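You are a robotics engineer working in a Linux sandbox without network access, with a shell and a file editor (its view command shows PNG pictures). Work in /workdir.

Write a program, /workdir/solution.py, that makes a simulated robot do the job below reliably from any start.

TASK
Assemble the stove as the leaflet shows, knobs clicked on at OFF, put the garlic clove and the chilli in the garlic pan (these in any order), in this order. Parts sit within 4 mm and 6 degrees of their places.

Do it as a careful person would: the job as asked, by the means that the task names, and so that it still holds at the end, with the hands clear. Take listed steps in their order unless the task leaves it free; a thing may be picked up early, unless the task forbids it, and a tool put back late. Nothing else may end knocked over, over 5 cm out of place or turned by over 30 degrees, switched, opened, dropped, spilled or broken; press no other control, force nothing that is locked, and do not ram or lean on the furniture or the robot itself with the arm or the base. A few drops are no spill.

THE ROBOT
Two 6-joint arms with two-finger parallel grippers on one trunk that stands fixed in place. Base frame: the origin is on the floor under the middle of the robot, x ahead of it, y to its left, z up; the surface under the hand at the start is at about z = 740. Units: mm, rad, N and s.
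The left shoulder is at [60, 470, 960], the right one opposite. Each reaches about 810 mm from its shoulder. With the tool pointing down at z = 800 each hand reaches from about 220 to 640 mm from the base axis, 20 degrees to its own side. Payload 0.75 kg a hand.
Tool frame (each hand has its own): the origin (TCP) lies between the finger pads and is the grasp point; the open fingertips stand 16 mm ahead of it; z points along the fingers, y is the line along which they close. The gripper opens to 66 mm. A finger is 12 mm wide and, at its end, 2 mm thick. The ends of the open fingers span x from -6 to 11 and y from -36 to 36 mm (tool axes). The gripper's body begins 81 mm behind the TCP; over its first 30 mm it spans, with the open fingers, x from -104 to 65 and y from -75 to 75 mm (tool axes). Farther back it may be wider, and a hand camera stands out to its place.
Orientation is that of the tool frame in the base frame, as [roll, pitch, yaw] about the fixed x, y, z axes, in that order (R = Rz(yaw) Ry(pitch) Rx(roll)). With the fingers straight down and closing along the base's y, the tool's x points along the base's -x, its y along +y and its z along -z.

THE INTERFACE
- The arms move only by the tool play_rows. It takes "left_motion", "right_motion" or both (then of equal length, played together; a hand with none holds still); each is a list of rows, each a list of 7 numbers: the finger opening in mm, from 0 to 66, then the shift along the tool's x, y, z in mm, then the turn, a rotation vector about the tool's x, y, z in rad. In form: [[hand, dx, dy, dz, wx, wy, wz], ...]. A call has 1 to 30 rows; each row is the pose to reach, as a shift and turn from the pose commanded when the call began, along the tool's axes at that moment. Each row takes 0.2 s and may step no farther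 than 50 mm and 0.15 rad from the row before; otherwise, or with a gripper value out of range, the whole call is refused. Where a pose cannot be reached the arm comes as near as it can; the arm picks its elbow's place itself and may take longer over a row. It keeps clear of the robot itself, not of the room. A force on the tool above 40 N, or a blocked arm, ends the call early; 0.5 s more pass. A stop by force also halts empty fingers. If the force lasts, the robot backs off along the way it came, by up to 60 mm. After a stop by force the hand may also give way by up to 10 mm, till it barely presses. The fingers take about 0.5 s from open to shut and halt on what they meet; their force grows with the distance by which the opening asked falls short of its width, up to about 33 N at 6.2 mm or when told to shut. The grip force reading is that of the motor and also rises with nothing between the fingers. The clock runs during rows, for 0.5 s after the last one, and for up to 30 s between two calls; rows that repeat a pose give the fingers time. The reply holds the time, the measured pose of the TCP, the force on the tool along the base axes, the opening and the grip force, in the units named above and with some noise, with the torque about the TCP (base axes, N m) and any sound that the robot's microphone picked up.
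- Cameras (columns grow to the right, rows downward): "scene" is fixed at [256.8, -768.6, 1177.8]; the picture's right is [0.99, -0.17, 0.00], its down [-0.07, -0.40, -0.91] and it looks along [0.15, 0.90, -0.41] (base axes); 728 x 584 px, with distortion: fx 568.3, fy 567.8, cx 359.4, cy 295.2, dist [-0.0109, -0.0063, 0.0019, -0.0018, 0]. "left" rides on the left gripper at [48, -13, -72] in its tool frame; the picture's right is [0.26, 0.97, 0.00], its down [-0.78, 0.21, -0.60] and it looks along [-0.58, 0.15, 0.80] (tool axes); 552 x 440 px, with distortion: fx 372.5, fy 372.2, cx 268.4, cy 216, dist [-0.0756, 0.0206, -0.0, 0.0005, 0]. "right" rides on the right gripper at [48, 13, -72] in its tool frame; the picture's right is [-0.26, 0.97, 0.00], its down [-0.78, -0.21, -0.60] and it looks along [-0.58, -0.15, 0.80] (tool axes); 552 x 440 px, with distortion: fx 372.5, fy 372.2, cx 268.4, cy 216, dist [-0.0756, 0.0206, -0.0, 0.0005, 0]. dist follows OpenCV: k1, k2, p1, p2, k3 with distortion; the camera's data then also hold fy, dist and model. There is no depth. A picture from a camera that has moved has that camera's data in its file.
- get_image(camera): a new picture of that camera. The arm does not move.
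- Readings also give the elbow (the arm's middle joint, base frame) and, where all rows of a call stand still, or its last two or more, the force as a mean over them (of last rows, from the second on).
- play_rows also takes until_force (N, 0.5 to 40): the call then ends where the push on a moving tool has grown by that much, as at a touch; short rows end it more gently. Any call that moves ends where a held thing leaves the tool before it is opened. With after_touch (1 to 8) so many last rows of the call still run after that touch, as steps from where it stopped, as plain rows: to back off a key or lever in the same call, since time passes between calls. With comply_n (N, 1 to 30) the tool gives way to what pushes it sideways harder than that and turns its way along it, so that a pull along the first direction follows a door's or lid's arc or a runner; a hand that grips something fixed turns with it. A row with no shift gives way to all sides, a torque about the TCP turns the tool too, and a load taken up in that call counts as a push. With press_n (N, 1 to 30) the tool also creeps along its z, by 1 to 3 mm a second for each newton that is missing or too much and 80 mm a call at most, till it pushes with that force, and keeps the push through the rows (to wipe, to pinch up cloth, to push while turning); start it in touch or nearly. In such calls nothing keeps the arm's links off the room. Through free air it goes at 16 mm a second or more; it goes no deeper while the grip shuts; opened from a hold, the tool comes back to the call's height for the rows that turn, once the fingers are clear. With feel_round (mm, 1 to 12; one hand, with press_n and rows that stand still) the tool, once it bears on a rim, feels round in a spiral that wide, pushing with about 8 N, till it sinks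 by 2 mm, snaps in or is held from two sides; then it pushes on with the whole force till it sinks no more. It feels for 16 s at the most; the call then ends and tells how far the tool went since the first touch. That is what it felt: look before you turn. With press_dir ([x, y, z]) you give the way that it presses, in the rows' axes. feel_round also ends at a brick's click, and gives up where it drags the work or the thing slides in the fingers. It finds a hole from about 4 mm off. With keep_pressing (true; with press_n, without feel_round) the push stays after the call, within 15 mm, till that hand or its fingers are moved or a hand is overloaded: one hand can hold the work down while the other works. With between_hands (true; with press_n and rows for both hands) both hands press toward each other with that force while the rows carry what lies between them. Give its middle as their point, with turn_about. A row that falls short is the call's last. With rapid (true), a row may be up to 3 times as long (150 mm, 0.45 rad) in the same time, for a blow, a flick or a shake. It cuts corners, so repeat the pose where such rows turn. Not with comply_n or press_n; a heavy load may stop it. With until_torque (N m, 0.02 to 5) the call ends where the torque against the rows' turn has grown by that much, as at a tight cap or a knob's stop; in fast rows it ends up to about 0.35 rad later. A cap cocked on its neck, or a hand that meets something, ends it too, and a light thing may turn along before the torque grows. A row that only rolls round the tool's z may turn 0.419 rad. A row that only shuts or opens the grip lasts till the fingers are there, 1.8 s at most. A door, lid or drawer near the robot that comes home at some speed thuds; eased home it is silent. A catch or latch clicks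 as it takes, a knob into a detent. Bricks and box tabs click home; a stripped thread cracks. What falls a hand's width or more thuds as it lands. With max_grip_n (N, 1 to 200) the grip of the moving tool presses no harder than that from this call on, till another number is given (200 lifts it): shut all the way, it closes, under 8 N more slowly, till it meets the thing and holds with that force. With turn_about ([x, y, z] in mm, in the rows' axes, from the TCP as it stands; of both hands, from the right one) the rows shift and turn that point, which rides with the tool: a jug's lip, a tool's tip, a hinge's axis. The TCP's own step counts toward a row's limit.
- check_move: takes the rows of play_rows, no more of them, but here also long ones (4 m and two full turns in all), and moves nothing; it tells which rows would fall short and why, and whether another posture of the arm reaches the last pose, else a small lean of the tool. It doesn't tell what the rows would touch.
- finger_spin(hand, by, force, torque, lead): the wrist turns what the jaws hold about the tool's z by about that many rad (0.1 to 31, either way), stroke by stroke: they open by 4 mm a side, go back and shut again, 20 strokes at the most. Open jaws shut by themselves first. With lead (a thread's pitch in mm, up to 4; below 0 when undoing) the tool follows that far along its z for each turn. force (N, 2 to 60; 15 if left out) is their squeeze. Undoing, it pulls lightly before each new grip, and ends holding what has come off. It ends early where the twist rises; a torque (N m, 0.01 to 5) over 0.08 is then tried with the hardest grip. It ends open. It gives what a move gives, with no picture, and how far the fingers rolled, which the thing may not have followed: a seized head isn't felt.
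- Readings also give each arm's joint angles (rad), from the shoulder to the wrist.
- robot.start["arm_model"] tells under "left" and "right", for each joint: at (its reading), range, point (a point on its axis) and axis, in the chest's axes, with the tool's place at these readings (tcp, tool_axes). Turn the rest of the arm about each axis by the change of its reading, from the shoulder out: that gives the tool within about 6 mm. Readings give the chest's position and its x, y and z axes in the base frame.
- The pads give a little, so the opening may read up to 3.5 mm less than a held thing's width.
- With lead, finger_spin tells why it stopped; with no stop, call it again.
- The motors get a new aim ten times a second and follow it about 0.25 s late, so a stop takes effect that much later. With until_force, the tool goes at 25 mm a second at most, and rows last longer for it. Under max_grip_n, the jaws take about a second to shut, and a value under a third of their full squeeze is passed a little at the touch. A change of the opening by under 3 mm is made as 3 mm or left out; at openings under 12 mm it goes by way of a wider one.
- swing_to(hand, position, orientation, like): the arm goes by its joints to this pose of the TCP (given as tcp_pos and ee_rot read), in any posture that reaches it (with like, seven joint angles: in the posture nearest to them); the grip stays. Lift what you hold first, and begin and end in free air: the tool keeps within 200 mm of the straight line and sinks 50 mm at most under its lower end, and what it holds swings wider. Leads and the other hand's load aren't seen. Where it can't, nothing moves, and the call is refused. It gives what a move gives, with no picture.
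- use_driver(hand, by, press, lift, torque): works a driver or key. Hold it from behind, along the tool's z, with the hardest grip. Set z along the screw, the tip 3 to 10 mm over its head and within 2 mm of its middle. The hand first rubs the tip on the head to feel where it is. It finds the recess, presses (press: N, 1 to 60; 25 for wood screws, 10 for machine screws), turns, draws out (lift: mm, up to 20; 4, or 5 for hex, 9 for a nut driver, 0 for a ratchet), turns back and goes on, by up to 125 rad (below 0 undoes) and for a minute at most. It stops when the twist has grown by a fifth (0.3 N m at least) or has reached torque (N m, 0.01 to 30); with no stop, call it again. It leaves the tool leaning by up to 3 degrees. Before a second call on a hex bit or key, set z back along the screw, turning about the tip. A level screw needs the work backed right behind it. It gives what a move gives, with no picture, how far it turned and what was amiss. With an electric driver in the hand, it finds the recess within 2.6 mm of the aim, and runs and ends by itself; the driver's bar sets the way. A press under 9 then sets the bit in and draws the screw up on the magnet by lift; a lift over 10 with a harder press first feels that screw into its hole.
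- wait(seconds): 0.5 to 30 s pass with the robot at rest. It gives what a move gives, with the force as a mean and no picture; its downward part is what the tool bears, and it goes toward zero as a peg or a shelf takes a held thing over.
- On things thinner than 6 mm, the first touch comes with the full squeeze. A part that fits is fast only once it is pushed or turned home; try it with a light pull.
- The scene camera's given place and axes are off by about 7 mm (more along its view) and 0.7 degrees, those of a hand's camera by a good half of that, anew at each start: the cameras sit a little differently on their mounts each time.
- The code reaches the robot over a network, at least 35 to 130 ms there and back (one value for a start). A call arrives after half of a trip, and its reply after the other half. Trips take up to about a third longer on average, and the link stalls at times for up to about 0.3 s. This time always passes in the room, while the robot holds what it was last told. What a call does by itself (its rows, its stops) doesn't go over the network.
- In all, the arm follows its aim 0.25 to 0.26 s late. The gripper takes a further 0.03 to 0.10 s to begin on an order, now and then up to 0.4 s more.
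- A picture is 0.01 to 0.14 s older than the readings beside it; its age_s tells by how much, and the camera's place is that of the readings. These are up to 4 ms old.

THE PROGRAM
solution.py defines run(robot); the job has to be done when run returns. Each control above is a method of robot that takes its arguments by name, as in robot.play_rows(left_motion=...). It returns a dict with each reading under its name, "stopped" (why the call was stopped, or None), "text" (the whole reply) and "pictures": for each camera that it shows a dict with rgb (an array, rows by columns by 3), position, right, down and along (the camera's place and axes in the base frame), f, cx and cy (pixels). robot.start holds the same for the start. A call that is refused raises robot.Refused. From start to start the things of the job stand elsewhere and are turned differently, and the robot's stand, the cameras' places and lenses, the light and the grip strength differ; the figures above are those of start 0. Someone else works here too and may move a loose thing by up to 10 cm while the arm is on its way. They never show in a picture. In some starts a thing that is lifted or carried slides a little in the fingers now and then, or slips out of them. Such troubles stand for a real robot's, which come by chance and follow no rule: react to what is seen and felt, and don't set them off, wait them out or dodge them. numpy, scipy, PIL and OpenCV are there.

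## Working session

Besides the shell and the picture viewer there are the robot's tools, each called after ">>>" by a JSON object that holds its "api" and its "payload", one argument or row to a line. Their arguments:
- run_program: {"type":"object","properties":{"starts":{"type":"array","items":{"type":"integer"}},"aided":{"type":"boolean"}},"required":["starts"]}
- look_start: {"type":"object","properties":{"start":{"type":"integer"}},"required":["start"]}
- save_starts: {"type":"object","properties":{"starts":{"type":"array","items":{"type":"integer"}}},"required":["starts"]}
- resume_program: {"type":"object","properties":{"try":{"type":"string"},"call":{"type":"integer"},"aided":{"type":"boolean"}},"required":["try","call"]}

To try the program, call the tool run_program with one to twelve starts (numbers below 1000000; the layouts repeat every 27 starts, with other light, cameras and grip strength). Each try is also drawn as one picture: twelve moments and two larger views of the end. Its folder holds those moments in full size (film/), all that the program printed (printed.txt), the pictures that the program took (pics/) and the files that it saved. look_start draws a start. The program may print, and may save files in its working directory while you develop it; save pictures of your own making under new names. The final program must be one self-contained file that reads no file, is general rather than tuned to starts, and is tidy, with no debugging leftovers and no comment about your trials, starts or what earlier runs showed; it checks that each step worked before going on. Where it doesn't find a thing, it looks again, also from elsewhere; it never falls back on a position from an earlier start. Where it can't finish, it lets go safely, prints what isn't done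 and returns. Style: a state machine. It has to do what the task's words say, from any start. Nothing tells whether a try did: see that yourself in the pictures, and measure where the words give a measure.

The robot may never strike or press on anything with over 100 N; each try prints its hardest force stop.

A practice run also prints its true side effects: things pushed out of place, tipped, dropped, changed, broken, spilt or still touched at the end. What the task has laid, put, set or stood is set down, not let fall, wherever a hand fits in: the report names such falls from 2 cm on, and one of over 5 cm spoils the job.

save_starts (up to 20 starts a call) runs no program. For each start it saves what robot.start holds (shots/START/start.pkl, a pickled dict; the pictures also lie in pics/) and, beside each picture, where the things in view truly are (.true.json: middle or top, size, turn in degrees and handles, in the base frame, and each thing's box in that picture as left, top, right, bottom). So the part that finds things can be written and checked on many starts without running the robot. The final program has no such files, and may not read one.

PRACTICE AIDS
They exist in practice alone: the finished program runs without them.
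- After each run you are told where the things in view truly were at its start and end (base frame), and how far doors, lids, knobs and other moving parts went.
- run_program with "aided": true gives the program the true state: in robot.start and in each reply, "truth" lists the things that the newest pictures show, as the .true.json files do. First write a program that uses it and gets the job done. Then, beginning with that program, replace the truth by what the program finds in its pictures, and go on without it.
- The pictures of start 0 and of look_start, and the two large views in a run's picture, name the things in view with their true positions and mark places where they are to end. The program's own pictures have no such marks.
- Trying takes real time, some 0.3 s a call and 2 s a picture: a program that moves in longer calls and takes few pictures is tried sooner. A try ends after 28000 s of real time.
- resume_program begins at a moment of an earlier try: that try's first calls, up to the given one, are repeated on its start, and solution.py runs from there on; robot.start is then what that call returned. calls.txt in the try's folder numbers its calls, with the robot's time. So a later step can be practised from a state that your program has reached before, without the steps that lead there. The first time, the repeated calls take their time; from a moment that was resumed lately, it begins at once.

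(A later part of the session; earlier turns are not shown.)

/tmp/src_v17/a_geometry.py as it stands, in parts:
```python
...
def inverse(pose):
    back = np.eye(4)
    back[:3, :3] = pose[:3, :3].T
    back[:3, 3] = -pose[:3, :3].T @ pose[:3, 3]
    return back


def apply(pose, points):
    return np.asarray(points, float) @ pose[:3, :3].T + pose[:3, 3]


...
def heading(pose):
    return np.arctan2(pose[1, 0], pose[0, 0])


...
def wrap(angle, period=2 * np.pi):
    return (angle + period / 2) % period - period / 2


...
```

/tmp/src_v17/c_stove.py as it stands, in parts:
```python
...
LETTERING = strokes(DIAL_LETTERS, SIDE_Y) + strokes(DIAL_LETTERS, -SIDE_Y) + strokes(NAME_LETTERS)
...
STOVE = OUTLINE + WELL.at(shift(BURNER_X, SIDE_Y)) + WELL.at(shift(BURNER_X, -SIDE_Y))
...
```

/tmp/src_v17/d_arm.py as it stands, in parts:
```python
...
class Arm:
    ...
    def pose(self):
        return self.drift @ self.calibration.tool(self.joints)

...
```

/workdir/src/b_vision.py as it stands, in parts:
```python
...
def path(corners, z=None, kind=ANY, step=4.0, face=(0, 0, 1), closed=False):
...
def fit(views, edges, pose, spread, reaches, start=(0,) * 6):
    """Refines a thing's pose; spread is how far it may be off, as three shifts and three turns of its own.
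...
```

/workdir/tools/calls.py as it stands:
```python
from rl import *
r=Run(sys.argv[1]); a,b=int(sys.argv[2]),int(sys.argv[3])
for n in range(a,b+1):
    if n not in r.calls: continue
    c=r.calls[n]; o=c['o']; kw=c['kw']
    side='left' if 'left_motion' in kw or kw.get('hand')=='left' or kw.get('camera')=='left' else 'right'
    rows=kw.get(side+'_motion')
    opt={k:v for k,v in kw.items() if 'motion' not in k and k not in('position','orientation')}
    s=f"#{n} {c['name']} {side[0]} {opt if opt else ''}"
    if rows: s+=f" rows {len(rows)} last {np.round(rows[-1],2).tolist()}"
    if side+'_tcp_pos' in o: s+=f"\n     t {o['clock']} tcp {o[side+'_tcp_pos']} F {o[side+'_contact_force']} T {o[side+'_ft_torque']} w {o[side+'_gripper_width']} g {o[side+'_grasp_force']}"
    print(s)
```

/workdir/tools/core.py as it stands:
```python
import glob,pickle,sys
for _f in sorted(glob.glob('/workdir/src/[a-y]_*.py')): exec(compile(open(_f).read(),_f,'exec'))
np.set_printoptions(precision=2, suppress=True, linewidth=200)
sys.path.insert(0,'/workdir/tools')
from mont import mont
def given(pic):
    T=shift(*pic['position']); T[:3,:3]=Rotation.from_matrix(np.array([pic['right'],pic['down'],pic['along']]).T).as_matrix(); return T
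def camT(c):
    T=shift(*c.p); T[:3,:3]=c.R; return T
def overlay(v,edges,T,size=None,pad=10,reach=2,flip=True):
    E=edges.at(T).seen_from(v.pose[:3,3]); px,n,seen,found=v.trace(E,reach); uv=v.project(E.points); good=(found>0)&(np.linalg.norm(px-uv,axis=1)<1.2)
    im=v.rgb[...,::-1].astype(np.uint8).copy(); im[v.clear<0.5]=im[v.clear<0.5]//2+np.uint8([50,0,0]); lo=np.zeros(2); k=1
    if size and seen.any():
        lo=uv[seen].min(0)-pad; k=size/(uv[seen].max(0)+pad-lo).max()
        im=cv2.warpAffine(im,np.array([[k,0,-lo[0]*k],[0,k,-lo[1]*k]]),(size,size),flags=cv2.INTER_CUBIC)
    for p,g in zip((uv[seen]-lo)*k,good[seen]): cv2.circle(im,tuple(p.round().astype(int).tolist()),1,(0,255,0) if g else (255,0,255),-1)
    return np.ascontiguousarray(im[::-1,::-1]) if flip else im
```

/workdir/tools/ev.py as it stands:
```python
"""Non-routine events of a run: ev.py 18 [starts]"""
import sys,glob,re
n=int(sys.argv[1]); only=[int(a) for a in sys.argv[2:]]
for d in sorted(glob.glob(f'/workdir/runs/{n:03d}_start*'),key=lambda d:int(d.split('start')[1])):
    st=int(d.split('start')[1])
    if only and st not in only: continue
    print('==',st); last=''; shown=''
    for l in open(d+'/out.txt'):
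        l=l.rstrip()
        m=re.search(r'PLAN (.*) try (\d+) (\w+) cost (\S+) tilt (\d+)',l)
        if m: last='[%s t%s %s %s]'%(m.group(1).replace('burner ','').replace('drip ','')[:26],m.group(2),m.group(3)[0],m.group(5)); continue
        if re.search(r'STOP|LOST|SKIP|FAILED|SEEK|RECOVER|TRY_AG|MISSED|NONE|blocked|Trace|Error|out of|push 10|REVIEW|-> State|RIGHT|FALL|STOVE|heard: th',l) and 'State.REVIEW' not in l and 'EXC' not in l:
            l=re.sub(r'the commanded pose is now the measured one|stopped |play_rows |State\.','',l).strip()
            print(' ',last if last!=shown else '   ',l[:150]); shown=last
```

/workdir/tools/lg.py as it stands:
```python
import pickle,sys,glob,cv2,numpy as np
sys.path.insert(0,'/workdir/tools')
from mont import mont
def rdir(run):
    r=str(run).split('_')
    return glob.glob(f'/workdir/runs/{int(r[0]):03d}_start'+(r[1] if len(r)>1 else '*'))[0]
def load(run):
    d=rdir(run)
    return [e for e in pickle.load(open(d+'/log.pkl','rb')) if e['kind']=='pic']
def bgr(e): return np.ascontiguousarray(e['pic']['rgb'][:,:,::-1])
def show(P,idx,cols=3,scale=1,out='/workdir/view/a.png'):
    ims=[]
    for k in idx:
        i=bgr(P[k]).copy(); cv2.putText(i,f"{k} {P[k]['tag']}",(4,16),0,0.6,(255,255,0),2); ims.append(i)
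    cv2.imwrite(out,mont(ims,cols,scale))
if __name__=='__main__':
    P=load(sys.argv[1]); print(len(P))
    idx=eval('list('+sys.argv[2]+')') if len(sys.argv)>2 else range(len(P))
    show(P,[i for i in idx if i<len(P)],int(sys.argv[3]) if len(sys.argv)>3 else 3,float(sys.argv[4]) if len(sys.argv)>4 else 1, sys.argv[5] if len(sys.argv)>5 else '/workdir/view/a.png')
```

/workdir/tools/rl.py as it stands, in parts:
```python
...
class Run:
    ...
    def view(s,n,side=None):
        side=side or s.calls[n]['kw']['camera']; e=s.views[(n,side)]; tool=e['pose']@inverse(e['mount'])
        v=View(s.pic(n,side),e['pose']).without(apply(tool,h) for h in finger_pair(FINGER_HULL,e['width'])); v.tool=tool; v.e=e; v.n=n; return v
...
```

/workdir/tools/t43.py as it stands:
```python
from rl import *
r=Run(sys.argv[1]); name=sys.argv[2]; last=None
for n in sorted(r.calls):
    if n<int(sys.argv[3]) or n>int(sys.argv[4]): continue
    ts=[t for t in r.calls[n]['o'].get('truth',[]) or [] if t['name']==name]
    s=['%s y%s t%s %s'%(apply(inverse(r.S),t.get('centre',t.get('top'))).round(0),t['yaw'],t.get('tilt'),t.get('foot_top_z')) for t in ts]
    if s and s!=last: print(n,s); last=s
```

```bash
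cd /workdir/tools; for s in 2 6 10; do echo == $s; python t43.py 18_$s "drip bowl" 125 330 | cut -c1-70 | awk '{k=$2 $3 $4 $5 $7; if (k!=p) print; p=k}' | tail -22; done; sed -n 48,85p ../runs/018_start2/out.txt | cut -c1-170
```

```text
== 2
125 ['[ 213. -365.  757.] y-90.0 t0 [744.0, 771.0]', '[ 35. 129. 810.]
142 ['[ 213. -365.  758.] y-91.0 t1 [744.0, 772.0]', '[ 36. 131. 805.]
143 ['[ 211. -365.  768.] y-93.0 t12 [735.0, 801.0]', '[ 36. 131. 805.
144 ['[ 135. -325.  922.] y178.0 t83 [818.0, 1026.0]', '[ 36. 131. 805
145 ['[  43. -163.  965.] y18.0 t36 [892.0, 1038.0]', '[ 36. 131. 805.
146 ['[  34. -146.  828.] y-4.0 t24 [778.0, 879.0]', '[ 36. 131. 805.]
148 ['[  31. -141.  821.] y-3.0 t19 [779.0, 863.0]', '[ 36. 131. 805.]
149 ['[  31. -141.  820.] y-3.0 t18 [779.0, 861.0]', '[ 36. 131. 805.]
154 ['[  31. -141.  820.] y-3.0 t17 [780.0, 859.0]', '[ 36. 131. 805.]
155 ['[  31. -141.  819.] y-3.0 t16 [781.0, 857.0]', '[ 36. 131. 805.]
156 ['[  31. -141.  818.] y-3.0 t16 [781.0, 855.0]', '[ 36. 131. 805.]
158 ['[  31. -141.  819.] y-3.0 t16 [781.0, 856.0]', '[ 36. 131. 805.]
159 ['[  32. -141.  813.] y-2.0 t9 [785.0, 841.0]', '[ 36. 131. 805.] 
160 ['[  32. -141.  811.] y-2.0 t7 [787.0, 835.0]', '[ 36. 131. 805.] 
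176 ['[  29. -138.  811.] y-1.0 t5 [790.0, 832.0]', '[ 35. 132. 805.] 
177 ['[  30. -138.  810.] y-1.0 t4 [789.0, 831.0]', '[ 35. 132. 805.] 
186 ['[  29. -138.  810.] y-1.0 t4 [789.0, 831.0]', '[ 35. 132. 805.] 
210 ['[  32. -133.  810.] y0.0 t3 [790.0, 830.0]', '[ 35. 132. 805.] y
211 ['[  32. -131.  805.] y1.0 t0 [792.0, 819.0]', '[ 35. 132. 805.] y
221 ['[  33. -131.  805.] y1.0 t0 [792.0, 819.0]', '[ 35. 132. 805.] y
278 ['[  28. -139.  811.] y-2.0 t6 [786.0, 836.0]', '[ 35. 132. 805.] 
== 6
125 ['[ 188. -379.  757.] y-90.0 t0 [744.0, 771.0]', '[ 35. 131. 826.]
144 ['[ 188. -379.  758.] y-90.0 t0 [744.0, 771.0]', '[ 37. 128. 805.]
145 ['[ 187. -380.  766.] y-92.0 t9 [737.0, 794.0]', '[ 37. 128. 805.]
146 ['[  23. -137.  823.] y-62.0 t28 [775.0, 871.0]', '[ 37. 128. 805.
148 ['[  22. -136.  818.] y-63.0 t20 [779.0, 858.0]', '[ 37. 128. 805.
149 ['[  20. -138.  831.] y-62.0 t22 [790.0, 872.0]', '[ 37. 128. 805.
150 ['[  34. -140.  833.] y-63.0 t21 [793.0, 873.0]', '[ 37. 128. 805.
152 ['[  31. -136.  825.] y-64.0 t16 [790.0, 861.0]', '[ 37. 128. 805.
154 ['[  30. -136.  823.] y-64.0 t15 [789.0, 857.0]', '[ 37. 128. 805.
158 ['[  30. -136.  822.] y-64.0 t14 [788.0, 855.0]', '[ 37. 128. 805.
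159 ['[  30. -136.  821.] y-64.0 t13 [788.0, 854.0]', '[ 37. 128. 805.
163 ['[  29. -136.  815.] y-64.0 t8 [788.0, 841.0]', '[ 37. 128. 805.]
164 ['[  29. -136.  814.] y-64.0 t7 [789.0, 838.0]', '[ 37. 128. 805.]
165 ['[  34. -135.  810.] y-62.0 t3 [792.0, 828.0]', '[ 37. 128. 805.]
166 ['[  35. -131.  805.] y-63.0 t0 [792.0, 819.0]', '[ 37. 128. 805.]
225 ['[  29. -141.  821.] y-63.0 t4 [800.0, 842.0]', '[ 37. 128. 805.]
226 ['[  34. -131.  805.] y-64.0 t0 [792.0, 819.0]', '[ 37. 128. 805.]
272 ['[  36. -140.  810.] y-43.0 t5 [788.0, 833.0]', '[ 37. 128. 805.]
== 10
175 ['[  32. -129.  826.] y-28.0 t10 [796.0, 856.0]', '[ 36. 130. 805.
176 ['[  31. -132.  820.] y-28.0 t11 [789.0, 850.0]', '[ 36. 130. 805.
177 ['[  31. -132.  819.] y-28.0 t10 [789.0, 850.0]', '[ 36. 130. 805.
178 ['[  29. -131.  823.] y-28.0 t10 [793.0, 852.0]', '[ 36. 130. 805.
179 ['[  32. -130.  823.] y-28.0 t10 [793.0, 853.0]', '[ 36. 130. 805.
180 ['[  33. -129.  815.] y-28.0 t7 [789.0, 841.0]', '[ 36. 130. 805.]
181 ['[  33. -128.  814.] y-28.0 t6 [790.0, 838.0]', '[ 36. 130. 805.]
182 ['[  34. -126.  808.] y-28.0 t2 [791.0, 826.0]', '[ 36. 130. 805.]
183 ['[  35. -127.  805.] y-28.0 t0 [792.0, 819.0]', '[ 36. 130. 805.]
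198 ['[  36. -128.  806.] y-28.0 t0 [792.0, 819.0]', '[ 36. 130. 805.]
199 ['[  36. -128.  805.] y-28.0 t0 [792.0, 819.0]', '[ 36. 130. 805.]
228 ['[  29. -135.  809.] y62.0 t2 [792.0, 826.0]', '[ 32. 131. 805.] 
229 ['[  33. -130.  805.] y63.0 t0 [792.0, 819.0]', '[ 32. 131. 805.] 
250 ['[  34. -131.  805.] y63.0 t0 [792.0, 819.0]', '[ 32. 131. 805.] 
261 ['[  36. -169.  825.] y33.0 t1 [809.0, 841.0]', '[ 32. 131. 805.] 
264 ['[  35. -160.  825.] y32.0 t1 [809.0, 841.0]', '[ 32. 131. 805.] 
266 ['[  35. -159.  825.] y32.0 t1 [810.0, 840.0]', '[ 32. 131. 805.] 
267 ['[  35. -159.  825.] y32.0 t2 [809.0, 841.0]', '[ 32. 131. 805.] 
269 ['[  35. -159.  825.] y32.0 t1 [809.0, 840.0]', '[ 32. 131. 805.] 
272 ['[  37. -146.  813.] y30.0 t12 [778.0, 848.0]', '[ 32. 131. 805.]
308 ['[  37. -145.  813.] y30.0 t12 [779.0, 848.0]', '[ 32. 131. 805.]
309 ['[  36. -145.  813.] y29.0 t12 [779.0, 848.0]', '[ 32. 132. 805.]
#207 CENTRE CHECK (35.0 -130.0 792.2|0.0 0.0 0)
   #214 track d[-0.1 -0.2 -0. ] 0.98 (33.5 -131.7 792.9|-0.4 0.2 0) was (1.5 1.7 -0.7|0.0 0.0 -0) T(32 -131 805|0 1)
   #216 track d[-0.  -0.4  0. ] 0.93 (33.3 -131.6 792.8|0.2 -0.0 -0) was (0.2 -0.1 0.0|-0.4 0.2 0) T(32 -131 805|0 1)
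   CHECK FAILED CENTRE 1.04
#217 CENTRE CHECK (35.0 -130.0 792.2|0.0 0.0 0)
   #225 track d[-0.1 -0.2  0. ] 0.98 (33.7 -131.2 792.9|-0.4 0.0 0) was (1.3 1.2 -0.7|0.0 0.0 -0) T(33 -131 805|0 1)
   #227 track d[-0.  -0.4  0. ] 0.93 (33.7 -131.2 792.8|0.4 0.3 -0) was (0.1 0.0 0.1|-0.4 0.0 0) T(33 -131 805|0 1)
   CHECK done 0.79
#227 t=478 PLAN large burner head on its jet try 1 left cost 1.1 tilt 9 from (-81.4 -319.7 744.1|-0.2 -0.1 -0) to (35.0 130.0 784.6|0.0 0.0 60)
   #229 track d[0. 0. 0.] 0.94 (-82.4 -320.9 744.8|-0.1 0.4 -0) was (1.1 1.2 -0.7|-0.2 -0.1 0) T(-84 -320 766|0 -90)
   #233 grasp CARRY w 54.0 7.2 (0.3 -1.3 0.5|-0.2 0.3 -0)
   #237 load d[0. 0. 0.] 0.87  slid (1.1 -1.6 0.2|-0.3 0.7 -0) at (33.9 131.3 833.0|-0.4 -0.1 60) T(34 131 854|1 -30) w 54.0
     #238 bring 32: (0.3 -0.3 31.8|-0.2 0.1 -0) [1.3, -0.3, -0.1]
   #239 load d[0. 0. 0.] 0.83  slid (1.1 -1.7 0.2|-0.3 0.8 -0) at (35.5 129.4 816.2|-0.3 0.2 60) T(35 129 838|1 -30) w 54.0
     #244 bring 29: (-0.9 1.2 28.8|0.2 -0.2 0) [0.7, 0.6, -2.4]
     #245 bring 23: (0.4 0.6 22.9|-0.2 -0.0 0) [0.2, 0.2, 0.5]
     #246 bring 17: (0.3 0.4 17.7|-0.1 -0.1 0) [0.8, -0.2, 0.4]
     #247 bring 11: (0.5 0.6 11.2|-0.1 -0.1 0) [1.2, 0.9, 0.2]
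     #248 bring 5: (0.3 0.3 4.8|-0.0 0.2 0) [0.8, -0.5, 1.8]
     #249 bring 0: (0.8 0.5 1.0|-0.1 0.0 0) [-0.2, 1.1, 4.3]
     #250 bring -3: (1.4 0.1 0.4|-0.2 -0.0 0) [-2.1, 1.5, 9.6]
   #254 track d[0. 0. 0.] 0.91 (36.0 130.5 785.5|-0.4 -0.2 60) was (0.4 -0.4 -0.9|0.0 0.0 -0) T(36 130 807|0 -30)
   CHECK done 0.40
#254 t=522 PLAN small burner head on its jet try 1 right cost 1.9 tilt 26 from (258.8 -482.0 744.2|-0.2 -0.0 -0) to (35.0 -130.0 784.6|0.0 0.0 30)
   #257 track d[0. 0. 0.] 0.88 (258.0 -481.5 744.6|-0.4 -0.1 -0) was (0.9 -0.5 -0.5|-0.2 -0.0 0) T(253 -485 766|0 -90)
   #262 grasp CARRY w 44.9 0.0 (-2.0 -1.1 -1.4|0.4 0.2 0)
   #265 load d[0. 0. 0.] 0.78  slid (-1.4 -1.0 -1.7|1.0 0.1 0) at (29.8 -127.6 831.4|0.8 0.2 30) T(30 -128 853|1 -59) w 43.9
     #269 bring 32: (-0.2 -0.2 33.7|-0.0 0.1 0) [-3.9, -5.8, -0.3]
   #270 load d[0. 0. 0.] 0.75  slid (-1.3 -0.8 -1.6|0.9 -0.1 -0) at (33.8 -130.7 818.4|-0.0 -0.1 30) T(34 -132 841|0 -60) w 43.9
     #271 bring 29: (0.2 0.2 29.8|0.1 -0.1 0) [-4.3, -6.8, -0.5]
     #272 bring 23: (-0.9 -1.3 20.5|0.2 0.3 -0) [-3.3, -5.3, -0.3]
     #273 bring 17: (-0.7 -0.7 17.1|0.1 0.4 -0) [-2.5, -2.0, 0.1]
     #274 bring 11: (-0.6 -0.1 11.0|-0.1 -0.1 -0) [2.8, 4.7, 2.1]
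     #275 bring 5: (-0.4 0.4 8.6|0.0 -0.2 -0) [-4.3, -5.5, 1.6]
  #276 play_rows  ['the right tool went since the first touch: [-0.5, -0.9, -1.3]']
     #276 push 10: (2.4 4.4 -1.0|-2.5 -4.1 1) [5.5, 10.6, 9.3]
   #282 track d[0. 0. 0.] 0.88 (35.6 -130.1 785.0|-0.4 -0.4 31) was (1.8 4.5 -0.4|0.0 0.0 0) T(34 -130 807|0 -58)
   CHECK done 0.22
```

```bash
cd /workdir/tools; python calls.py 18_10 225 229 | cut -c1-200; python calls.py 18_10 259 262| cut -c1-200;  python calls.py 18_6 270 273| cut -c1-200; python calls.py 18_6 223 226| cut -c1-200; sed -n 41,72p ../runs/018_start10/out.txt | cut -c1-170; sed -n 78,89p ../runs/018_start6/out.txt | cut -c1-170
```

```text
#225 play_rows l  rows 3 last [0.0, 0.07, -0.01, 6.04, 0.0, 0.0, -0.0]
     t 500.1 tcp [446.7, 454.5, 829.9] F [0.4, -0.8, 0.9] T [0.0, 0.04, -0.01] w 55.8 g 6.3
#226 play_rows l  rows 2 last [0.0, 0.12, 2.42, 5.44, -0.0, 0.0, -0.01]
     t 501.0 tcp [446.4, 454.8, 825.3] F [0.3, 0.0, 5.2] T [-0.04, 0.1, 0.02] w 55.8 g 6.5
#227 play_rows l  rows 2 last [0.0, 0.0, -2.34, 3.01, 0.0, 0.0, 0.0]
     t 502.0 tcp [446.6, 454.9, 825.1] F [-2.0, 0.8, 8.2] T [0.01, 0.11, -0.02] w 55.8 g 6.9
#228 play_rows l {'max_grip_n': 200.0} rows 4 last [66.0, -2.76, 0.64, -8.48, 0.0, -0.01, -0.0]
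     t 502.7 tcp [445.6, 455.1, 822.6] F [-0.7, -0.7, -1.4] T [-0.03, -0.06, -0.02] w 65.8 g 0.1
#229 play_rows l  rows 7 last [66.0, -4.15, 0.24, -52.05, -0.0, -0.02, -0.0]
     t 504.7 tcp [446.5, 454.4, 868.3] F [-0.3, -0.9, -2.8] T [0.01, -0.04, 0.02] w 65.8 g 0.2
#259 play_rows l  rows 2 last [66.0, -6.45, -1.14, -4.46, 0.0, -0.02, -0.0]
     t 557.7 tcp [301.6, 128.5, 847.8] F [-2.3, 2.2, 1.1] T [0.08, 0.02, 0.02] w 65.8 g 0.1
#260 play_rows l {'max_grip_n': 8.0} rows 4 last [0.0, 1.86, 0.39, -2.11, -0.0, -0.0, -0.0]
     t 559.6 tcp [301.5, 129.0, 848.0] F [0.3, -0.4, 0.8] T [-0.05, 0.02, -0.02] w 43.7 g 5.8
#261 play_rows l  rows 6 last [0.0, -3.82, -0.13, -27.83, 0.0, -0.02, 0.0]
     t 561.4 tcp [301.2, 129.1, 867.4] F [-1.1, 0.5, -3.5] T [0.01, -0.08, 0.02] w 43.7 g 5.9
#262 play_rows l  rows 13 last [0.0, -37.42, 151.16, 11.03, -0.01, 0.04, -0.26]
     t 564.6 tcp [444.0, 195.5, 871.9] F [0.6, -0.9, 1.0] T [0.04, 0.07, 0.05] w 43.7 g 6.5
#270 play_rows l  rows 3 last [0.0, 6.9, 0.59, 9.88, -0.0, 0.02, -0.01]
     t 576.2 tcp [420.4, 381.7, 844.3] F [1.4, -0.2, 0.6] T [0.02, 0.03, -0.06] w 57.7 g 6.5
#271 play_rows l  rows 3 last [0.0, 0.63, 0.0, 5.35, -0.0, 0.0, 0.01]
     t 577.5 tcp [419.9, 381.8, 839.6] F [-0.5, -0.1, 2.2] T [-0.05, 0.09, -0.01] w 57.7 g 6.4
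#272 play_rows l  rows 2 last [0.0, -3.87, -0.17, 0.71, 0.0, -0.01, -0.0]
     t 578.5 tcp [421.2, 381.6, 838.3] F [-2.0, 0.2, 5.2] T [0.03, 0.09, -0.03] w 58.0 g 6.3
#273 play_rows l {'max_grip_n': 200.0} rows 4 last [66.0, -1.73, -1.18, -4.99, 0.0, -0.01, -0.0]
     t 580.0 tcp [421.0, 381.3, 837.1] F [0.5, -0.1, -1.4] T [0.0, 0.0, -0.03] w 65.7 g 0.1
#223 play_rows r {'press_n': 10, 'press_dir': [0.5497101874862038, -0.00030141010977739784, 0.8353553848068664], 'max_grip_n': 200, 'feel_round': 4} rows 10 last [0.0, 0.0, 0.0, 0.0, 0.0, 0.0, 0.0]
     t 489.6 tcp [417.5, 118.6, 826.5] F [8.1, 13.8, 4.1] T [0.08, 0.02, -0.03] w 41.9 g 31.6
#224 play_rows r {'max_grip_n': 200.0} rows 4 last [66.0, 2.21, 0.51, 0.34, 0.0, 0.0, -0.0]
     t 491.0 tcp [414.7, 114.0, 816.8] F [1.1, 3.3, 7.4] T [-0.07, -0.24, -0.02] w 65.7 g 0.0
#225 play_rows r  rows 7 last [66.0, 3.95, 0.89, -45.4, -0.0, 0.03, -0.01]
     t 493.2 tcp [397.9, 83.2, 832.6] F [6.7, 11.2, -0.5] T [0.01, 0.01, -0.02] w 65.4 g 0.1
#226 swing_to r {'hand': 'right'}
     t 494.1 tcp [397.7, 82.4, 832.4] F [-2.2, -2.9, 0.2] T [0.02, -0.06, 0.02] w 66.0 g 0.1
#202 t=467 PLAN large burner head on its jet try 1 left cost 0.7 tilt 0 from (-120.9 -306.1 743.8|-0.1 -0.1 -0) to (35.0 130.0 784.6|0.0 0.0 30)
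   #204 track d[0. 0. 0.] 0.98 (-121.0 -306.4 744.5|-0.5 0.0 -0) was (0.2 0.3 -0.6|-0.1 -0.1 0) T(-120 -307 766|0 -89)
   #208 grasp CARRY w 55.8 6.6 (-0.2 0.1 -1.3|-0.0 -0.2 -0)
   #212 load d[0. 0. 0.] 0.93  slid (0.5 0.7 -1.5|0.1 0.2 -0) at (34.9 129.5 833.4|-0.2 0.6 30) T(34 131 855|0 -59) w 55.8
     #215 bring 32: (0.6 -0.4 33.0|-0.0 0.0 -0) [-0.9, -0.2, -2.3]
   #216 load d[0. 0. 0.] 0.89  slid (0.6 0.7 -1.5|-0.1 0.2 -0) at (36.1 129.8 817.9|-0.3 -0.0 30) T(35 131 839|0 -59) w 55.8
     #221 bring 29: (0.1 -0.2 30.0|-0.1 -0.0 0) [-0.7, -0.2, 0.2]
     #222 bring 23: (0.5 0.1 23.3|-0.0 -0.2 -0) [0.2, 0.0, 1.8]
     #223 bring 17: (-0.0 -0.3 17.3|0.2 -0.1 0) [0.5, 0.3, 0.1]
     #224 bring 11: (0.2 -0.3 11.2|0.1 -0.0 0) [1.5, 0.2, 1.2]
     #225 bring 5: (0.5 -0.5 4.8|0.1 -0.0 0) [0.4, -0.8, 0.9]
     #226 bring 0: (0.2 -0.2 0.3|0.1 -0.0 -0) [0.3, 0.0, 5.2]
     #227 bring -3: (0.4 -0.1 0.1|0.0 -0.0 -0) [-2.0, 0.8, 8.2]
  #228 play_rows STOP ['stopped in row 1 (left hand): the force on the tool passed its limit at 40 N (the readings are from after the stop); the commanded pose is now the
   #232 track d[0. 0. 0.] 0.91 (33.0 129.6 785.2|-0.5 -0.1 30) was (2.4 0.3 -0.6|0.0 0.0 -0) T(31 131 807|0 -58)
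   #234 track d[ 1.  -0.3  0.1] 0.94 (33.9 129.8 785.6|0.0 -0.3 30) was (-0.9 -0.2 -0.4|-0.5 -0.1 -0) T(31 131 807|0 -58)
   CHECK done 0.56
#234 t=511 PLAN small burner head on its jet try 1 right cost 2.3 tilt 26 from (219.5 -468.5 744.2|-0.3 -0.1 -0) to (-102.0 -195.0 810.0|0.0 0.0 45)
   #237 track d[0. 0. 0.] 0.83 (219.2 -468.0 744.9|-0.2 0.1 -0) was (0.3 -0.6 -0.7|-0.3 -0.1 -0) T(220 -466 766|0 -89)
   #243 grasp CARRY w 48.0 0.1 (-0.5 -0.3 1.0|0.7 -0.2 -0)
   #246 load d[1.3 0.  0.3] 0.77  slid (0.2 0.6 0.9|0.7 -0.6 -0) at (-103.8 -191.0 839.0|-0.3 -0.6 45) T(-105 -192 860|1 -44) w 43.8
     #247 bring 7: (-1.3 0.5 7.3|0.0 0.1 -0) [-1.1, -3.9, 1.0]
     #248 bring 4: (-0.2 0.5 5.4|0.0 0.0 -0) [-1.5, -2.1, 1.0]
     #249 bring 0: (0.1 0.3 1.1|-0.3 -0.2 0) [0.4, 1.5, 0.8]
     #250 bring -3: (0.1 0.5 0.4|-0.3 -0.2 0) [-2.4, -7.2, 3.2]
#252 t=543 PLAN small burner head on its jet try 2 left cost 0.5 tilt 0 from (-101.9 -194.5 810.0|0.0 0.0 45) to (35.0 -130.0 784.6|0.0 0.0 60)
   #255 track d[ 0.9  0.6 -0.2] 0.90 (-103.0 -194.2 810.1|-0.2 -0.0 45) was (1.1 -0.3 -0.1|0.0 0.0 -0) T(-104 -196 832|0 -44)
   #260 grasp CARRY w 43.7 5.8 (-0.0 -0.1 0.6|-0.0 -0.1 0)
   #263 load d[0. 0. 0.] 0.85  slid (0.9 -0.5 0.1|0.1 0.8 0) at (37.6 -127.4 833.6|-0.6 0.3 60) T(37 -126 855|0 -28) w 43.7
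     #264 bring 32: (0.3 0.3 32.5|-0.2 0.0 0) [1.2, -0.4, 0.9]
   #265 load d[0. 0. 0.] 0.83  slid (0.9 -0.4 0.1|0.1 0.7 0) at (35.1 -129.8 817.7|-0.1 0.0 60) T(35 -129 839|1 -29) w 43.7
     #270 bring 29: (0.7 -0.9 30.7|-0.1 0.3 0) [1.6, -1.6, 6.7]
#252 t=545 PLAN large burner cap on its head try 2 left cost 0.5 tilt 0 from (-100.8 -193.2 810.0|0.0 0.0 30) to (35.0 130.0 821.8|0.0 0.0 75)
   #255 track d[ 0.4  0.1 -0.4] 0.95 (-101.1 -191.9 809.9|0.0 -0.3 30) was (0.3 -1.3 0.1|0.0 0.0 0) T(-101 -191 815|0 -61)
   #261 grasp CARRY w 57.7 7.2 (0.0 0.4 -0.7|0.1 -0.5 -0)
   #264 load d[0. 0. 0.] 0.96  slid (0.2 0.4 0.2|0.3 -0.9 -0) at (36.0 129.6 853.1|0.3 0.2 75) T(37 129 858|1 -16) w 57.7
     #267 bring 14: (-0.7 -0.7 14.9|0.1 0.1 -0) [0.0, 0.3, -4.2]
   #268 load d[0. 0. 0.] 0.97  slid (0.2 0.5 0.1|0.4 -0.6 -0) at (34.0 129.2 836.3|-0.2 0.4 75) T(35 129 841|1 -16) w 57.7
     #269 bring 11: (0.3 0.0 10.8|-0.2 0.1 -0) [-3.9, 0.5, -0.1]
     #270 bring 5: (0.1 -0.2 5.7|-0.1 -0.0 0) [1.4, -0.2, 0.6]
     #271 bring 0: (-0.5 -0.2 1.0|-0.1 0.0 0) [-0.5, -0.1, 2.2]
     #272 bring -3: (0.9 -0.5 -0.3|-0.3 0.2 0) [-2.0, 0.2, 5.2]
   #276 track d[0. 0. 0.] 0.83 (35.9 129.4 821.9|-0.3 -0.1 75) was (-0.0 0.0 -0.1|0.0 0.0 -0) T(36 129 827|0 -16)
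   CHECK done 0.37
```

```bash
cd /workdir/tools; cat > jumps.py <<'E'
from rl import *
import os
for d in sorted(glob.glob('/workdir/runs/0*_start*')):
    n0=int(d.split('/')[-1][:3]); st=int(d.split('start')[1])
    if n0<int(sys.argv[1]) or not os.path.exists(d+'/log.pkl'): continue
    try: r=Run(f'{n0}_{st}')
    except Exception as e: continue
    last={}; ptcp=None
    for n in sorted(r.calls):
        o=r.calls[n]['o']; ts=o.get('truth') or []
        tcps=[np.array(o[s+'_tcp_pos']) for s in('left','right') if s+'_tcp_pos' in o]
        cur={}
        for t in ts: cur.setdefault(t['name'],[]).append((np.array(t.get('centre',t.get('top'))),t['yaw'],t.get('tilt'),n))
        for k,l in cur.items():
            if k in last and len(last[k])==len(l) and last[k][0][3]==n-1 and tcps and ptcp:
                for p,y,ti,_ in l:
                    q,yq,_,_=min(last[k],key=lambda a:np.linalg.norm(a[0]-p))
                    far=min(np.linalg.norm((a-b)[:2]) for a in tcps+ptcp for b in(p,q))
                    if (np.linalg.norm(p-q)>3.5 or abs(wrap(y-yq,360))>6) and far>125 and k not in('pan','garlic pan','table stove body'):
                        print(n0,st,'#%d'%n,k,apply(inverse(r.S),q).round(),'->',apply(inverse(r.S),p).round(),'dyaw',y-yq,'tilt',ti,'far %.0f'%far,r.calls[n]['name'],r.calls[n]['kw'].get('max_grip_n',''))
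        last=cur; ptcp=tcps or ptcp
E
python jumps.py 8
```

```text
Traceback (most recent call last):
  File "/workdir/tools/jumps.py", line 13, in <module>
    for t in ts: cur.setdefault(t['name'],[]).append((np.array(t.get('centre',t.get('top'))),t['yaw'],t.get('tilt'),n))
                                                                                             ~^^^^^^^
KeyError: 'yaw'
```

```bash
cd /workdir/tools; sed -i "s/t\['yaw'\],t.get('tilt'),n/t.get('yaw',0),t.get('tilt'),n/" jumps.py; python jumps.py 8 2>&1 | cut -c1-150 | head -70
```

```text
18 10 #228 drip bowl [  36. -128.  805.] -> [  29. -135.  809.] dyaw 90.0 tilt 2 far 259 play_rows 200.0
18 10 #229 drip bowl [  29. -135.  809.] -> [  33. -130.  805.] dyaw 1.0 tilt 0 far 261 play_rows 
18 10 #261 drip bowl [  34. -131.  805.] -> [  36. -169.  825.] dyaw -30.0 tilt 1 far 142 play_rows 
18 6 #272 drip bowl [  34. -131.  805.] -> [  36. -140.  810.] dyaw 21.0 tilt 5 far 261 play_rows 
```

```bash
cd /workdir/tools; grep -h -A22 "PLAN knob" ../runs/018_start3/out.txt | grep -v "track\|load" | head -44 | cut -c1-200; python ev.py 18 | grep -i "knob" | cut -c1-170
```

```text
#428 t=878 PLAN knob on the large burner's spindle try 1 right cost 2.2 tilt 17 from (-83.9 -482.7 744.6|-0.2 -0.1 25) to (-102.0 -200.0 810.0|0.0 0.0 -30)
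   #434 grasp CARRY w 12.2 0.0 (1.0 0.0 -0.9|-0.4 -0.1 -0)
     #439 bring 7: (-0.1 1.1 7.6|0.1 -0.0 -0) [1.3, 1.2, 1.2]
     #440 bring 4: (-0.0 0.5 4.3|0.1 0.1 -0) [2.6, 5.2, -0.7]
     #441 bring 0: (-0.5 -0.7 -0.5|0.0 0.0 0) [2.0, 3.7, 3.9]
     #442 bring -3: (0.4 1.1 -0.7|-0.2 -0.3 0) [-3.3, -6.3, 1.2]
#444 t=910 PLAN knob on the large burner's spindle try 2 left cost 0.8 tilt 0 from (-101.6 -198.9 810.0|0.0 0.0 -30) to (-104.0 130.0 811.0|0.0 0.0 0)
   #454 grasp CARRY w 11.6 8.7 (1.2 0.0 -0.1|-0.3 0.2 0)
     #458 bring 17: (-0.0 0.6 16.4|0.4 0.1 -0) [0.2, 0.0, 1.5]
     #462 bring 14: (-0.3 0.0 13.4|0.2 -0.0 -0) [-1.1, 0.1, -0.3]
     #463 bring 8: (0.3 0.3 8.5|-0.0 0.1 0) [0.2, -0.3, 1.8]
     #464 bring 0: (0.5 -0.4 0.8|-0.3 0.1 0) [1.4, -1.1, 2.0]
     #465 bring -3: (0.9 -0.5 0.3|-0.4 0.1 0) [-1.6, -0.1, 11.4]
  #466 play_rows  ['heard: snap']
     #466 push 25: (1.0 -0.2 -0.7|-0.6 0.2 -0) [-7.1, 2.6, 33.4]
  #467 play_rows STOP ['stopped in row 2 (left hand): the force on the tool passed its limit at 48 N (the readings are from after the stop); the commanded pose is now the measured one']
   CHECK done 0.35
#471 t=951 PLAN knob on the small burner's spindle try 1 right cost 3.2 tilt 33 from (-84.0 -547.7 744.3|-0.2 0.0 -40) to (-102.0 -200.0 810.0|0.0 0.0 -60)
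LOST stove knob (-84.0 -547.7 744.3|-0.2 0.0 -40) truly [ -27.3 -513.2  756. ] tilt 0 yaw -127.0
#479 SEEK PLAN (-28.8 -512.0 744.5|-0.1 -0.2 -33)
#480 t=972 PLAN knob on the small burner's spindle try 2 right cost 1.4 tilt 0 from (-28.8 -512.0 744.5|-0.1 -0.2 -33) to (-102.0 -200.0 810.0|0.0 0.0 90)
   #487 grasp CARRY w 13.2 0.0 (0.5 0.0 0.0|0.0 -0.1 -0)
     #495 bring 7: (0.8 -0.0 7.1|-0.1 0.1 -0) [2.2, 4.7, 0.7]
     #499 bring 4: (0.2 0.1 3.1|0.0 -0.0 -0) [-3.4, -7.5, 0.5]
     #500 bring 0: (0.3 -0.1 0.0|-0.1 -0.0 -0) [-0.5, 0.1, 3.7]
     #501 bring -3: (1.2 1.3 0.0|-0.2 -0.3 -0) [0.5, 1.3, 5.6]
#503 t=1013 PLAN knob on the small burner's spindle try 3 left cost 0.8 tilt 0 from (-100.8 -198.7 810.0|0.0 0.0 90) to (-104.0 -130.0 811.0|0.0 0.0 0)
   #511 grasp CARRY w 11.6 10.2 (-0.2 0.0 -0.9|0.1 -0.1 0)
     #516 bring 17: (0.5 -0.3 16.4|0.1 0.1 0) [-0.6, -0.7, 0.9]
     #522 bring 14: (1.4 -0.8 14.8|-0.3 0.2 -0) [-0.1, 0.6, -1.2]
     #523 bring 8: (-0.4 0.8 8.5|-0.0 0.0 0) [-1.1, 1.9, 2.6]
     #524 bring 0: (-0.6 1.4 0.2|0.3 -0.5 0) [0.0, 2.2, 3.1]
     #525 bring -3: (-0.4 1.4 -0.1|0.2 -0.4 0) [-1.8, 3.5, 9.7]
  #526 play_rows  ['heard: snap']
     #526 push 25: (-0.5 1.7 -1.0|-0.1 0.0 0) [-5.4, 9.4, 26.8]
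   CHECK done 0.75
#533 t=1063 PLAN spoon in its rest try 1 right cost 1.5 tilt 0 from (163.5 -556.7 752.7|-0.3 0.1 -0) to (-30.0 -178.0 844.0|0.0 0.0 74)
   #539 grasp CARRY w 13.2 14.8 (-0.4 0.0 0.3|0.5 0.1 -0)
     #546 bring 7: (0.4 -0.0 7.1|0.0 -0.1 -0) [5.5, 9.3, -0.1]
     #547 bring 4: (0.0 0.4 4.9|-0.0 -0.2 0) [0.9, 1.8, 1.9]
     #548 bring 0: (0.1 0.6 4.7|-0.1 -0.3 0) [0.6, 0.8, 6.9]
#550 t=1093 PLAN spoon in its rest try 2 left cost 0.8 tilt 0 from (-29.9 -177.4 844.0|0.0 0.0 75) to (0.0 0.0 811.0|0.0 0.0 0)
  [knob on the large burner's t2 l 0] #456 STOP ['in row 3 (left hand): the force on the tool passed its limit at 49 N (the readings are from after the stop); ']
  [knob on the large burner's t2 l 0] #467 STOP ['in row 2 (left hand): the force on the tool passed its limit at 48 N (the readings are from after the stop); ']
  [knob on the small burner's t1 r 33] #474 track d[0. 0. 0.] NONE 0.00 (-84.0 -547.7 744.3|-0.2 0.0 -40) T(-27 -513 756|0 -123)
      LOST stove knob (-84.0 -547.7 744.3|-0.2 0.0 -40) truly [ -27.3 -513.2  756. ] tilt 0 yaw -127.0
  [knob on the small burner's t2 l 0] #491 STOP ['the left tool went since the first touch: [-0.5, 0.7, -8.8]', 'heard: snap', 'in row 10 (left hand): it sank and bears a
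  [knob on the large burner's t2 l 0] #470 STOP ['in row 2 (left hand): the force on the tool passed its limit at 50 N (the readings are from after the stop); ']
  [knob on the small burner's t2 l 0] #510 STOP ['the left tool went since the first touch: [-2.9, -0.2, -9.2]', 'in row 10 (left hand): it sank and bears again, or is he
  [knob on the small burner's t2 l 0] #536 STOP ['the left tool went since the first touch: [0.4, 4.5, -10.5]', 'heard: snap', 'in row 10 (left hand): it sank and bears a
  [knob on the large burner's t1 r 17] #445 track d[0. 0. 0.] NONE 0.00 (-147.4 -459.4 745.0|0.0 0.1 21) T(-148 -526 756|0 -133)
      LOST stove knob (-147.4 -459.4 745.0|0.0 0.1 21) truly [-128.8 -394.   757. ] tilt 0 yaw -68.0
  [knob on the small burner's t2 l 0] #538 STOP ['the left tool went since the first touch: [2.6, 1.1, -9.4]', 'in row 10 (left hand): it sank and bears again, or is held
  [knob on the large burner's t2 l 0] #418 STOP ['the left tool went since the first touch: [-1.9, 0.3, -9.2]', 'heard: snap', 'in row 10 (left hand): it sank and bears a
  [knob on the small burner's t2 l 0] #462 STOP ['the left tool went since the first touch: [-1.3, 1.3, -9.6]', 'heard: snap', 'in row 10 (left hand): it sank and bears a
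```

```bash
cd /workdir/tools; cat > t50.py <<'E'
from rl import *
# wide planar fit of the stove in the logged views against its true move
for name in sys.argv[1:]:
    r=Run(name); rows=[]; body=None
    for n in sorted(r.calls):
        for t in r.calls[n]['o'].get('truth') or []:
            if t['name']=='table stove body': body=apply(inverse(r.S),t['centre'])[:2]
        if r.calls[n]['name']!='get_image' or n<80: continue
        v=r.view(n); e=v.e
        near=np.linalg.norm(LETTERING.points-v.pose[:3,3],axis=1)<190
        m=fit([v],STOVE+LETTERING[near],np.eye(4),(5,5,1e-3,1e-5,1e-5,0.02),(16,9,5,2.5))
        m0=fit([v],STOVE+LETTERING[near],np.eye(4),(1e-3,)*3+(1e-5,)*3,(2.5,))
        if m.visible.sum()>40:
            I=m.information[np.ix_([0,1,5],[0,1,5])]; sd=np.sqrt(np.diag(np.linalg.inv(I+np.diag([1/25,1/25,2500]))))
            rows.append('%d%s n%d f%.2f/%.2f (%.1f %.1f %.1f) sd%.1f T%s'%(n,e['side'][0],m.visible.sum(),m.found,m0.found,*m.pose[:2,3],np.degrees(heading(m.pose)),max(sd[:2]),body.round().astype(int)))
    print(name); print(' | '.join(rows[::2]))
E
OMP_NUM_THREADS=1 python t50.py 18_9 18_5 | cut -c1-2600
```

```text
18_9
97r n185 f0.82/0.80 (-0.0 0.1 0.0) sd0.1 T[0 0] | 121l n43 f0.70/0.67 (0.0 0.1 -0.1) sd0.4 T[0 0] | 137l n109 f0.46/0.48 (0.1 0.2 0.0) sd0.4 T[0 0] | 158r n109 f0.37/0.32 (-3.8 -0.7 2.0) sd0.3 T[0 0] | 173l n65 f0.18/0.05 (1.9 3.3 0.5) sd2.0 T[2 1] | 187l n67 f0.22/0.06 (2.7 -1.4 0.5) sd1.4 T[2 1] | 197l n68 f0.29/0.08 (4.2 -2.0 0.6) sd1.5 T[2 1] | 209l n66 f0.26/0.14 (4.3 -1.6 0.5) sd1.7 T[2 1] | 247l n60 f0.33/0.32 (0.6 1.0 -0.0) sd1.1 T[2 2] | 262r n214 f0.40/0.39 (-0.3 0.2 0.1) sd0.2 T[2 2] | 300l n62 f0.44/0.38 (-0.4 0.1 0.7) sd0.7 T[2 2] | 306l n80 f0.40/0.35 (0.8 -0.7 0.6) sd0.7 T[2 2] | 310l n79 f0.15/0.23 (-3.1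 -1.4 -0.4) sd2.1 T[2 2] | 314l n152 f0.48/0.57 (0.9 -0.8 0.3) sd0.3 T[2 2] | 326r n89 f0.22/0.08 (2.0 1.7 0.3) sd0.7 T[2 2] | 346l n102 f0.16/0.71 (-0.2 -0.9 -0.1) sd0.7 T[2 2] | 350l n88 f0.23/0.65 (-3.2 -0.2 0.6) sd1.2 T[2 2] | 373l n113 f0.66/0.65 (0.3 0.1 0.1) sd0.2 T[2 2] | 415l n123 f0.63/0.54 (1.3 1.7 0.4) sd0.3 T[2 2] | 442l n125 f0.62/0.27 (1.1 -0.3 0.6) sd0.3 T[2 2] | 470l n83 f0.47/0.42 (1.4 0.9 0.3) sd0.4 T[2 2] | 480l n173 f0.73/0.73 (0.0 0.0 0.0) sd0.1 T[2 2] | 505r n168 f0.40/0.14 (-2.7 1.5 0.3) sd0.2 T[2 2] | 528l n180 f0.69/0.28 (1.6 1.4 0.3) sd0.1 T[2 2] | 544l n91 f0.33/0.69 (-1.0 0.6 0.2) sd0.6 T[2 2] | 566l n106 f0.48/0.48 (0.5 0.6 0.1) sd0.3 T[2 2] | 608l n157 f0.29/0.19 (2.6 -0.8 0.4) sd0.4 T[2 2] | 632l n195 f0.68/0.69 (-0.3 0.2 0.1) sd0.2 T[2 2] | 658r n178 f0.70/0.67 (-0.6 0.6 0.3) sd0.2 T[2 2] | 692l n124 f0.19/0.08 (0.9 -4.3 -1.5) sd0.6 T[2 2]
18_5
96r n195 f0.76/0.77 (0.1 0.1 0.1) sd0.1 T[0 0] | 135l n114 f0.56/0.54 (0.7 0.7 0.0) sd0.3 T[0 0] | 145l n115 f0.51/0.54 (1.1 0.8 -0.0) sd0.3 T[0 1] | 155l n115 f0.55/0.48 (0.8 0.7 -0.0) sd0.3 T[0 1] | 170l n112 f0.48/0.46 (0.3 0.2 -0.0) sd0.3 T[0 1] | 186r n79 f0.38/0.37 (-0.6 0.2 -0.2) sd0.8 T[0 1] | 200l n110 f0.53/0.53 (0.7 -0.4 -0.0) sd0.3 T[0 1] | 211l n113 f0.52/0.53 (0.6 -0.4 -0.0) sd0.3 T[0 1] | 251r n231 f0.43/0.43 (-0.0 0.0 -0.0) sd0.2 T[0 1] | 285l n65 f0.51/0.47 (1.9 -0.8 0.1) sd0.6 T[0 1] | 315l n161 f0.64/0.63 (-0.0 -0.0 -0.0) sd0.2 T[0 1] | 354l n79 f0.47/0.55 (1.3 -0.3 0.0) sd0.5 T[0 1] | 403l n128 f0.59/0.63 (0.7 -0.9 0.0) sd0.4 T[0 1] | 431l n81 f0.37/0.40 (-0.4 -0.5 0.0) sd1.4 T[0 1] | 439l n180 f0.74/0.72 (0.1 0.1 0.0) sd0.1 T[0 1] | 462r n153 f0.37/0.49 (-2.5 -0.0 0.0) sd0.2 T[0 1] | 482l n157 f0.63/0.69 (-1.2 0.6 0.3) sd0.2 T[0 1] | 497l n93 f0.77/0.72 (-0.4 -0.7 -0.0) sd0.2 T[0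 0] | 522l n153 f0.47/0.44 (1.6 -1.1 -0.6) sd0.3 T[0 0] | 567l n160 f0.28/0.24 (-2.5 -1.2 -1.2) sd0.3 T[0 0] | 591l n161 f0.30/0.30 (-1.2 -1.3 -0.6) sd0.4 T[0 0] | 620l n161 f0.28/0.29 (0.3 -1.1 -0.0) sd0.5 T[0 0] | 642l n172 f0.65/0.63 (-0.3 0.2 0.1) sd0.3 T[0 0] | 670r n168 f0.45/0.44 (2.6 -4.3 -0.2) sd0.7 T[0 0] | 685r n179 f0.70/0.71 (0.1 0.0 0.0) sd0.2 T[0 0] | 718l n90 f0.23/0.15 (11.3 -1.3 -0.1) sd0.6 T[0 0]
```

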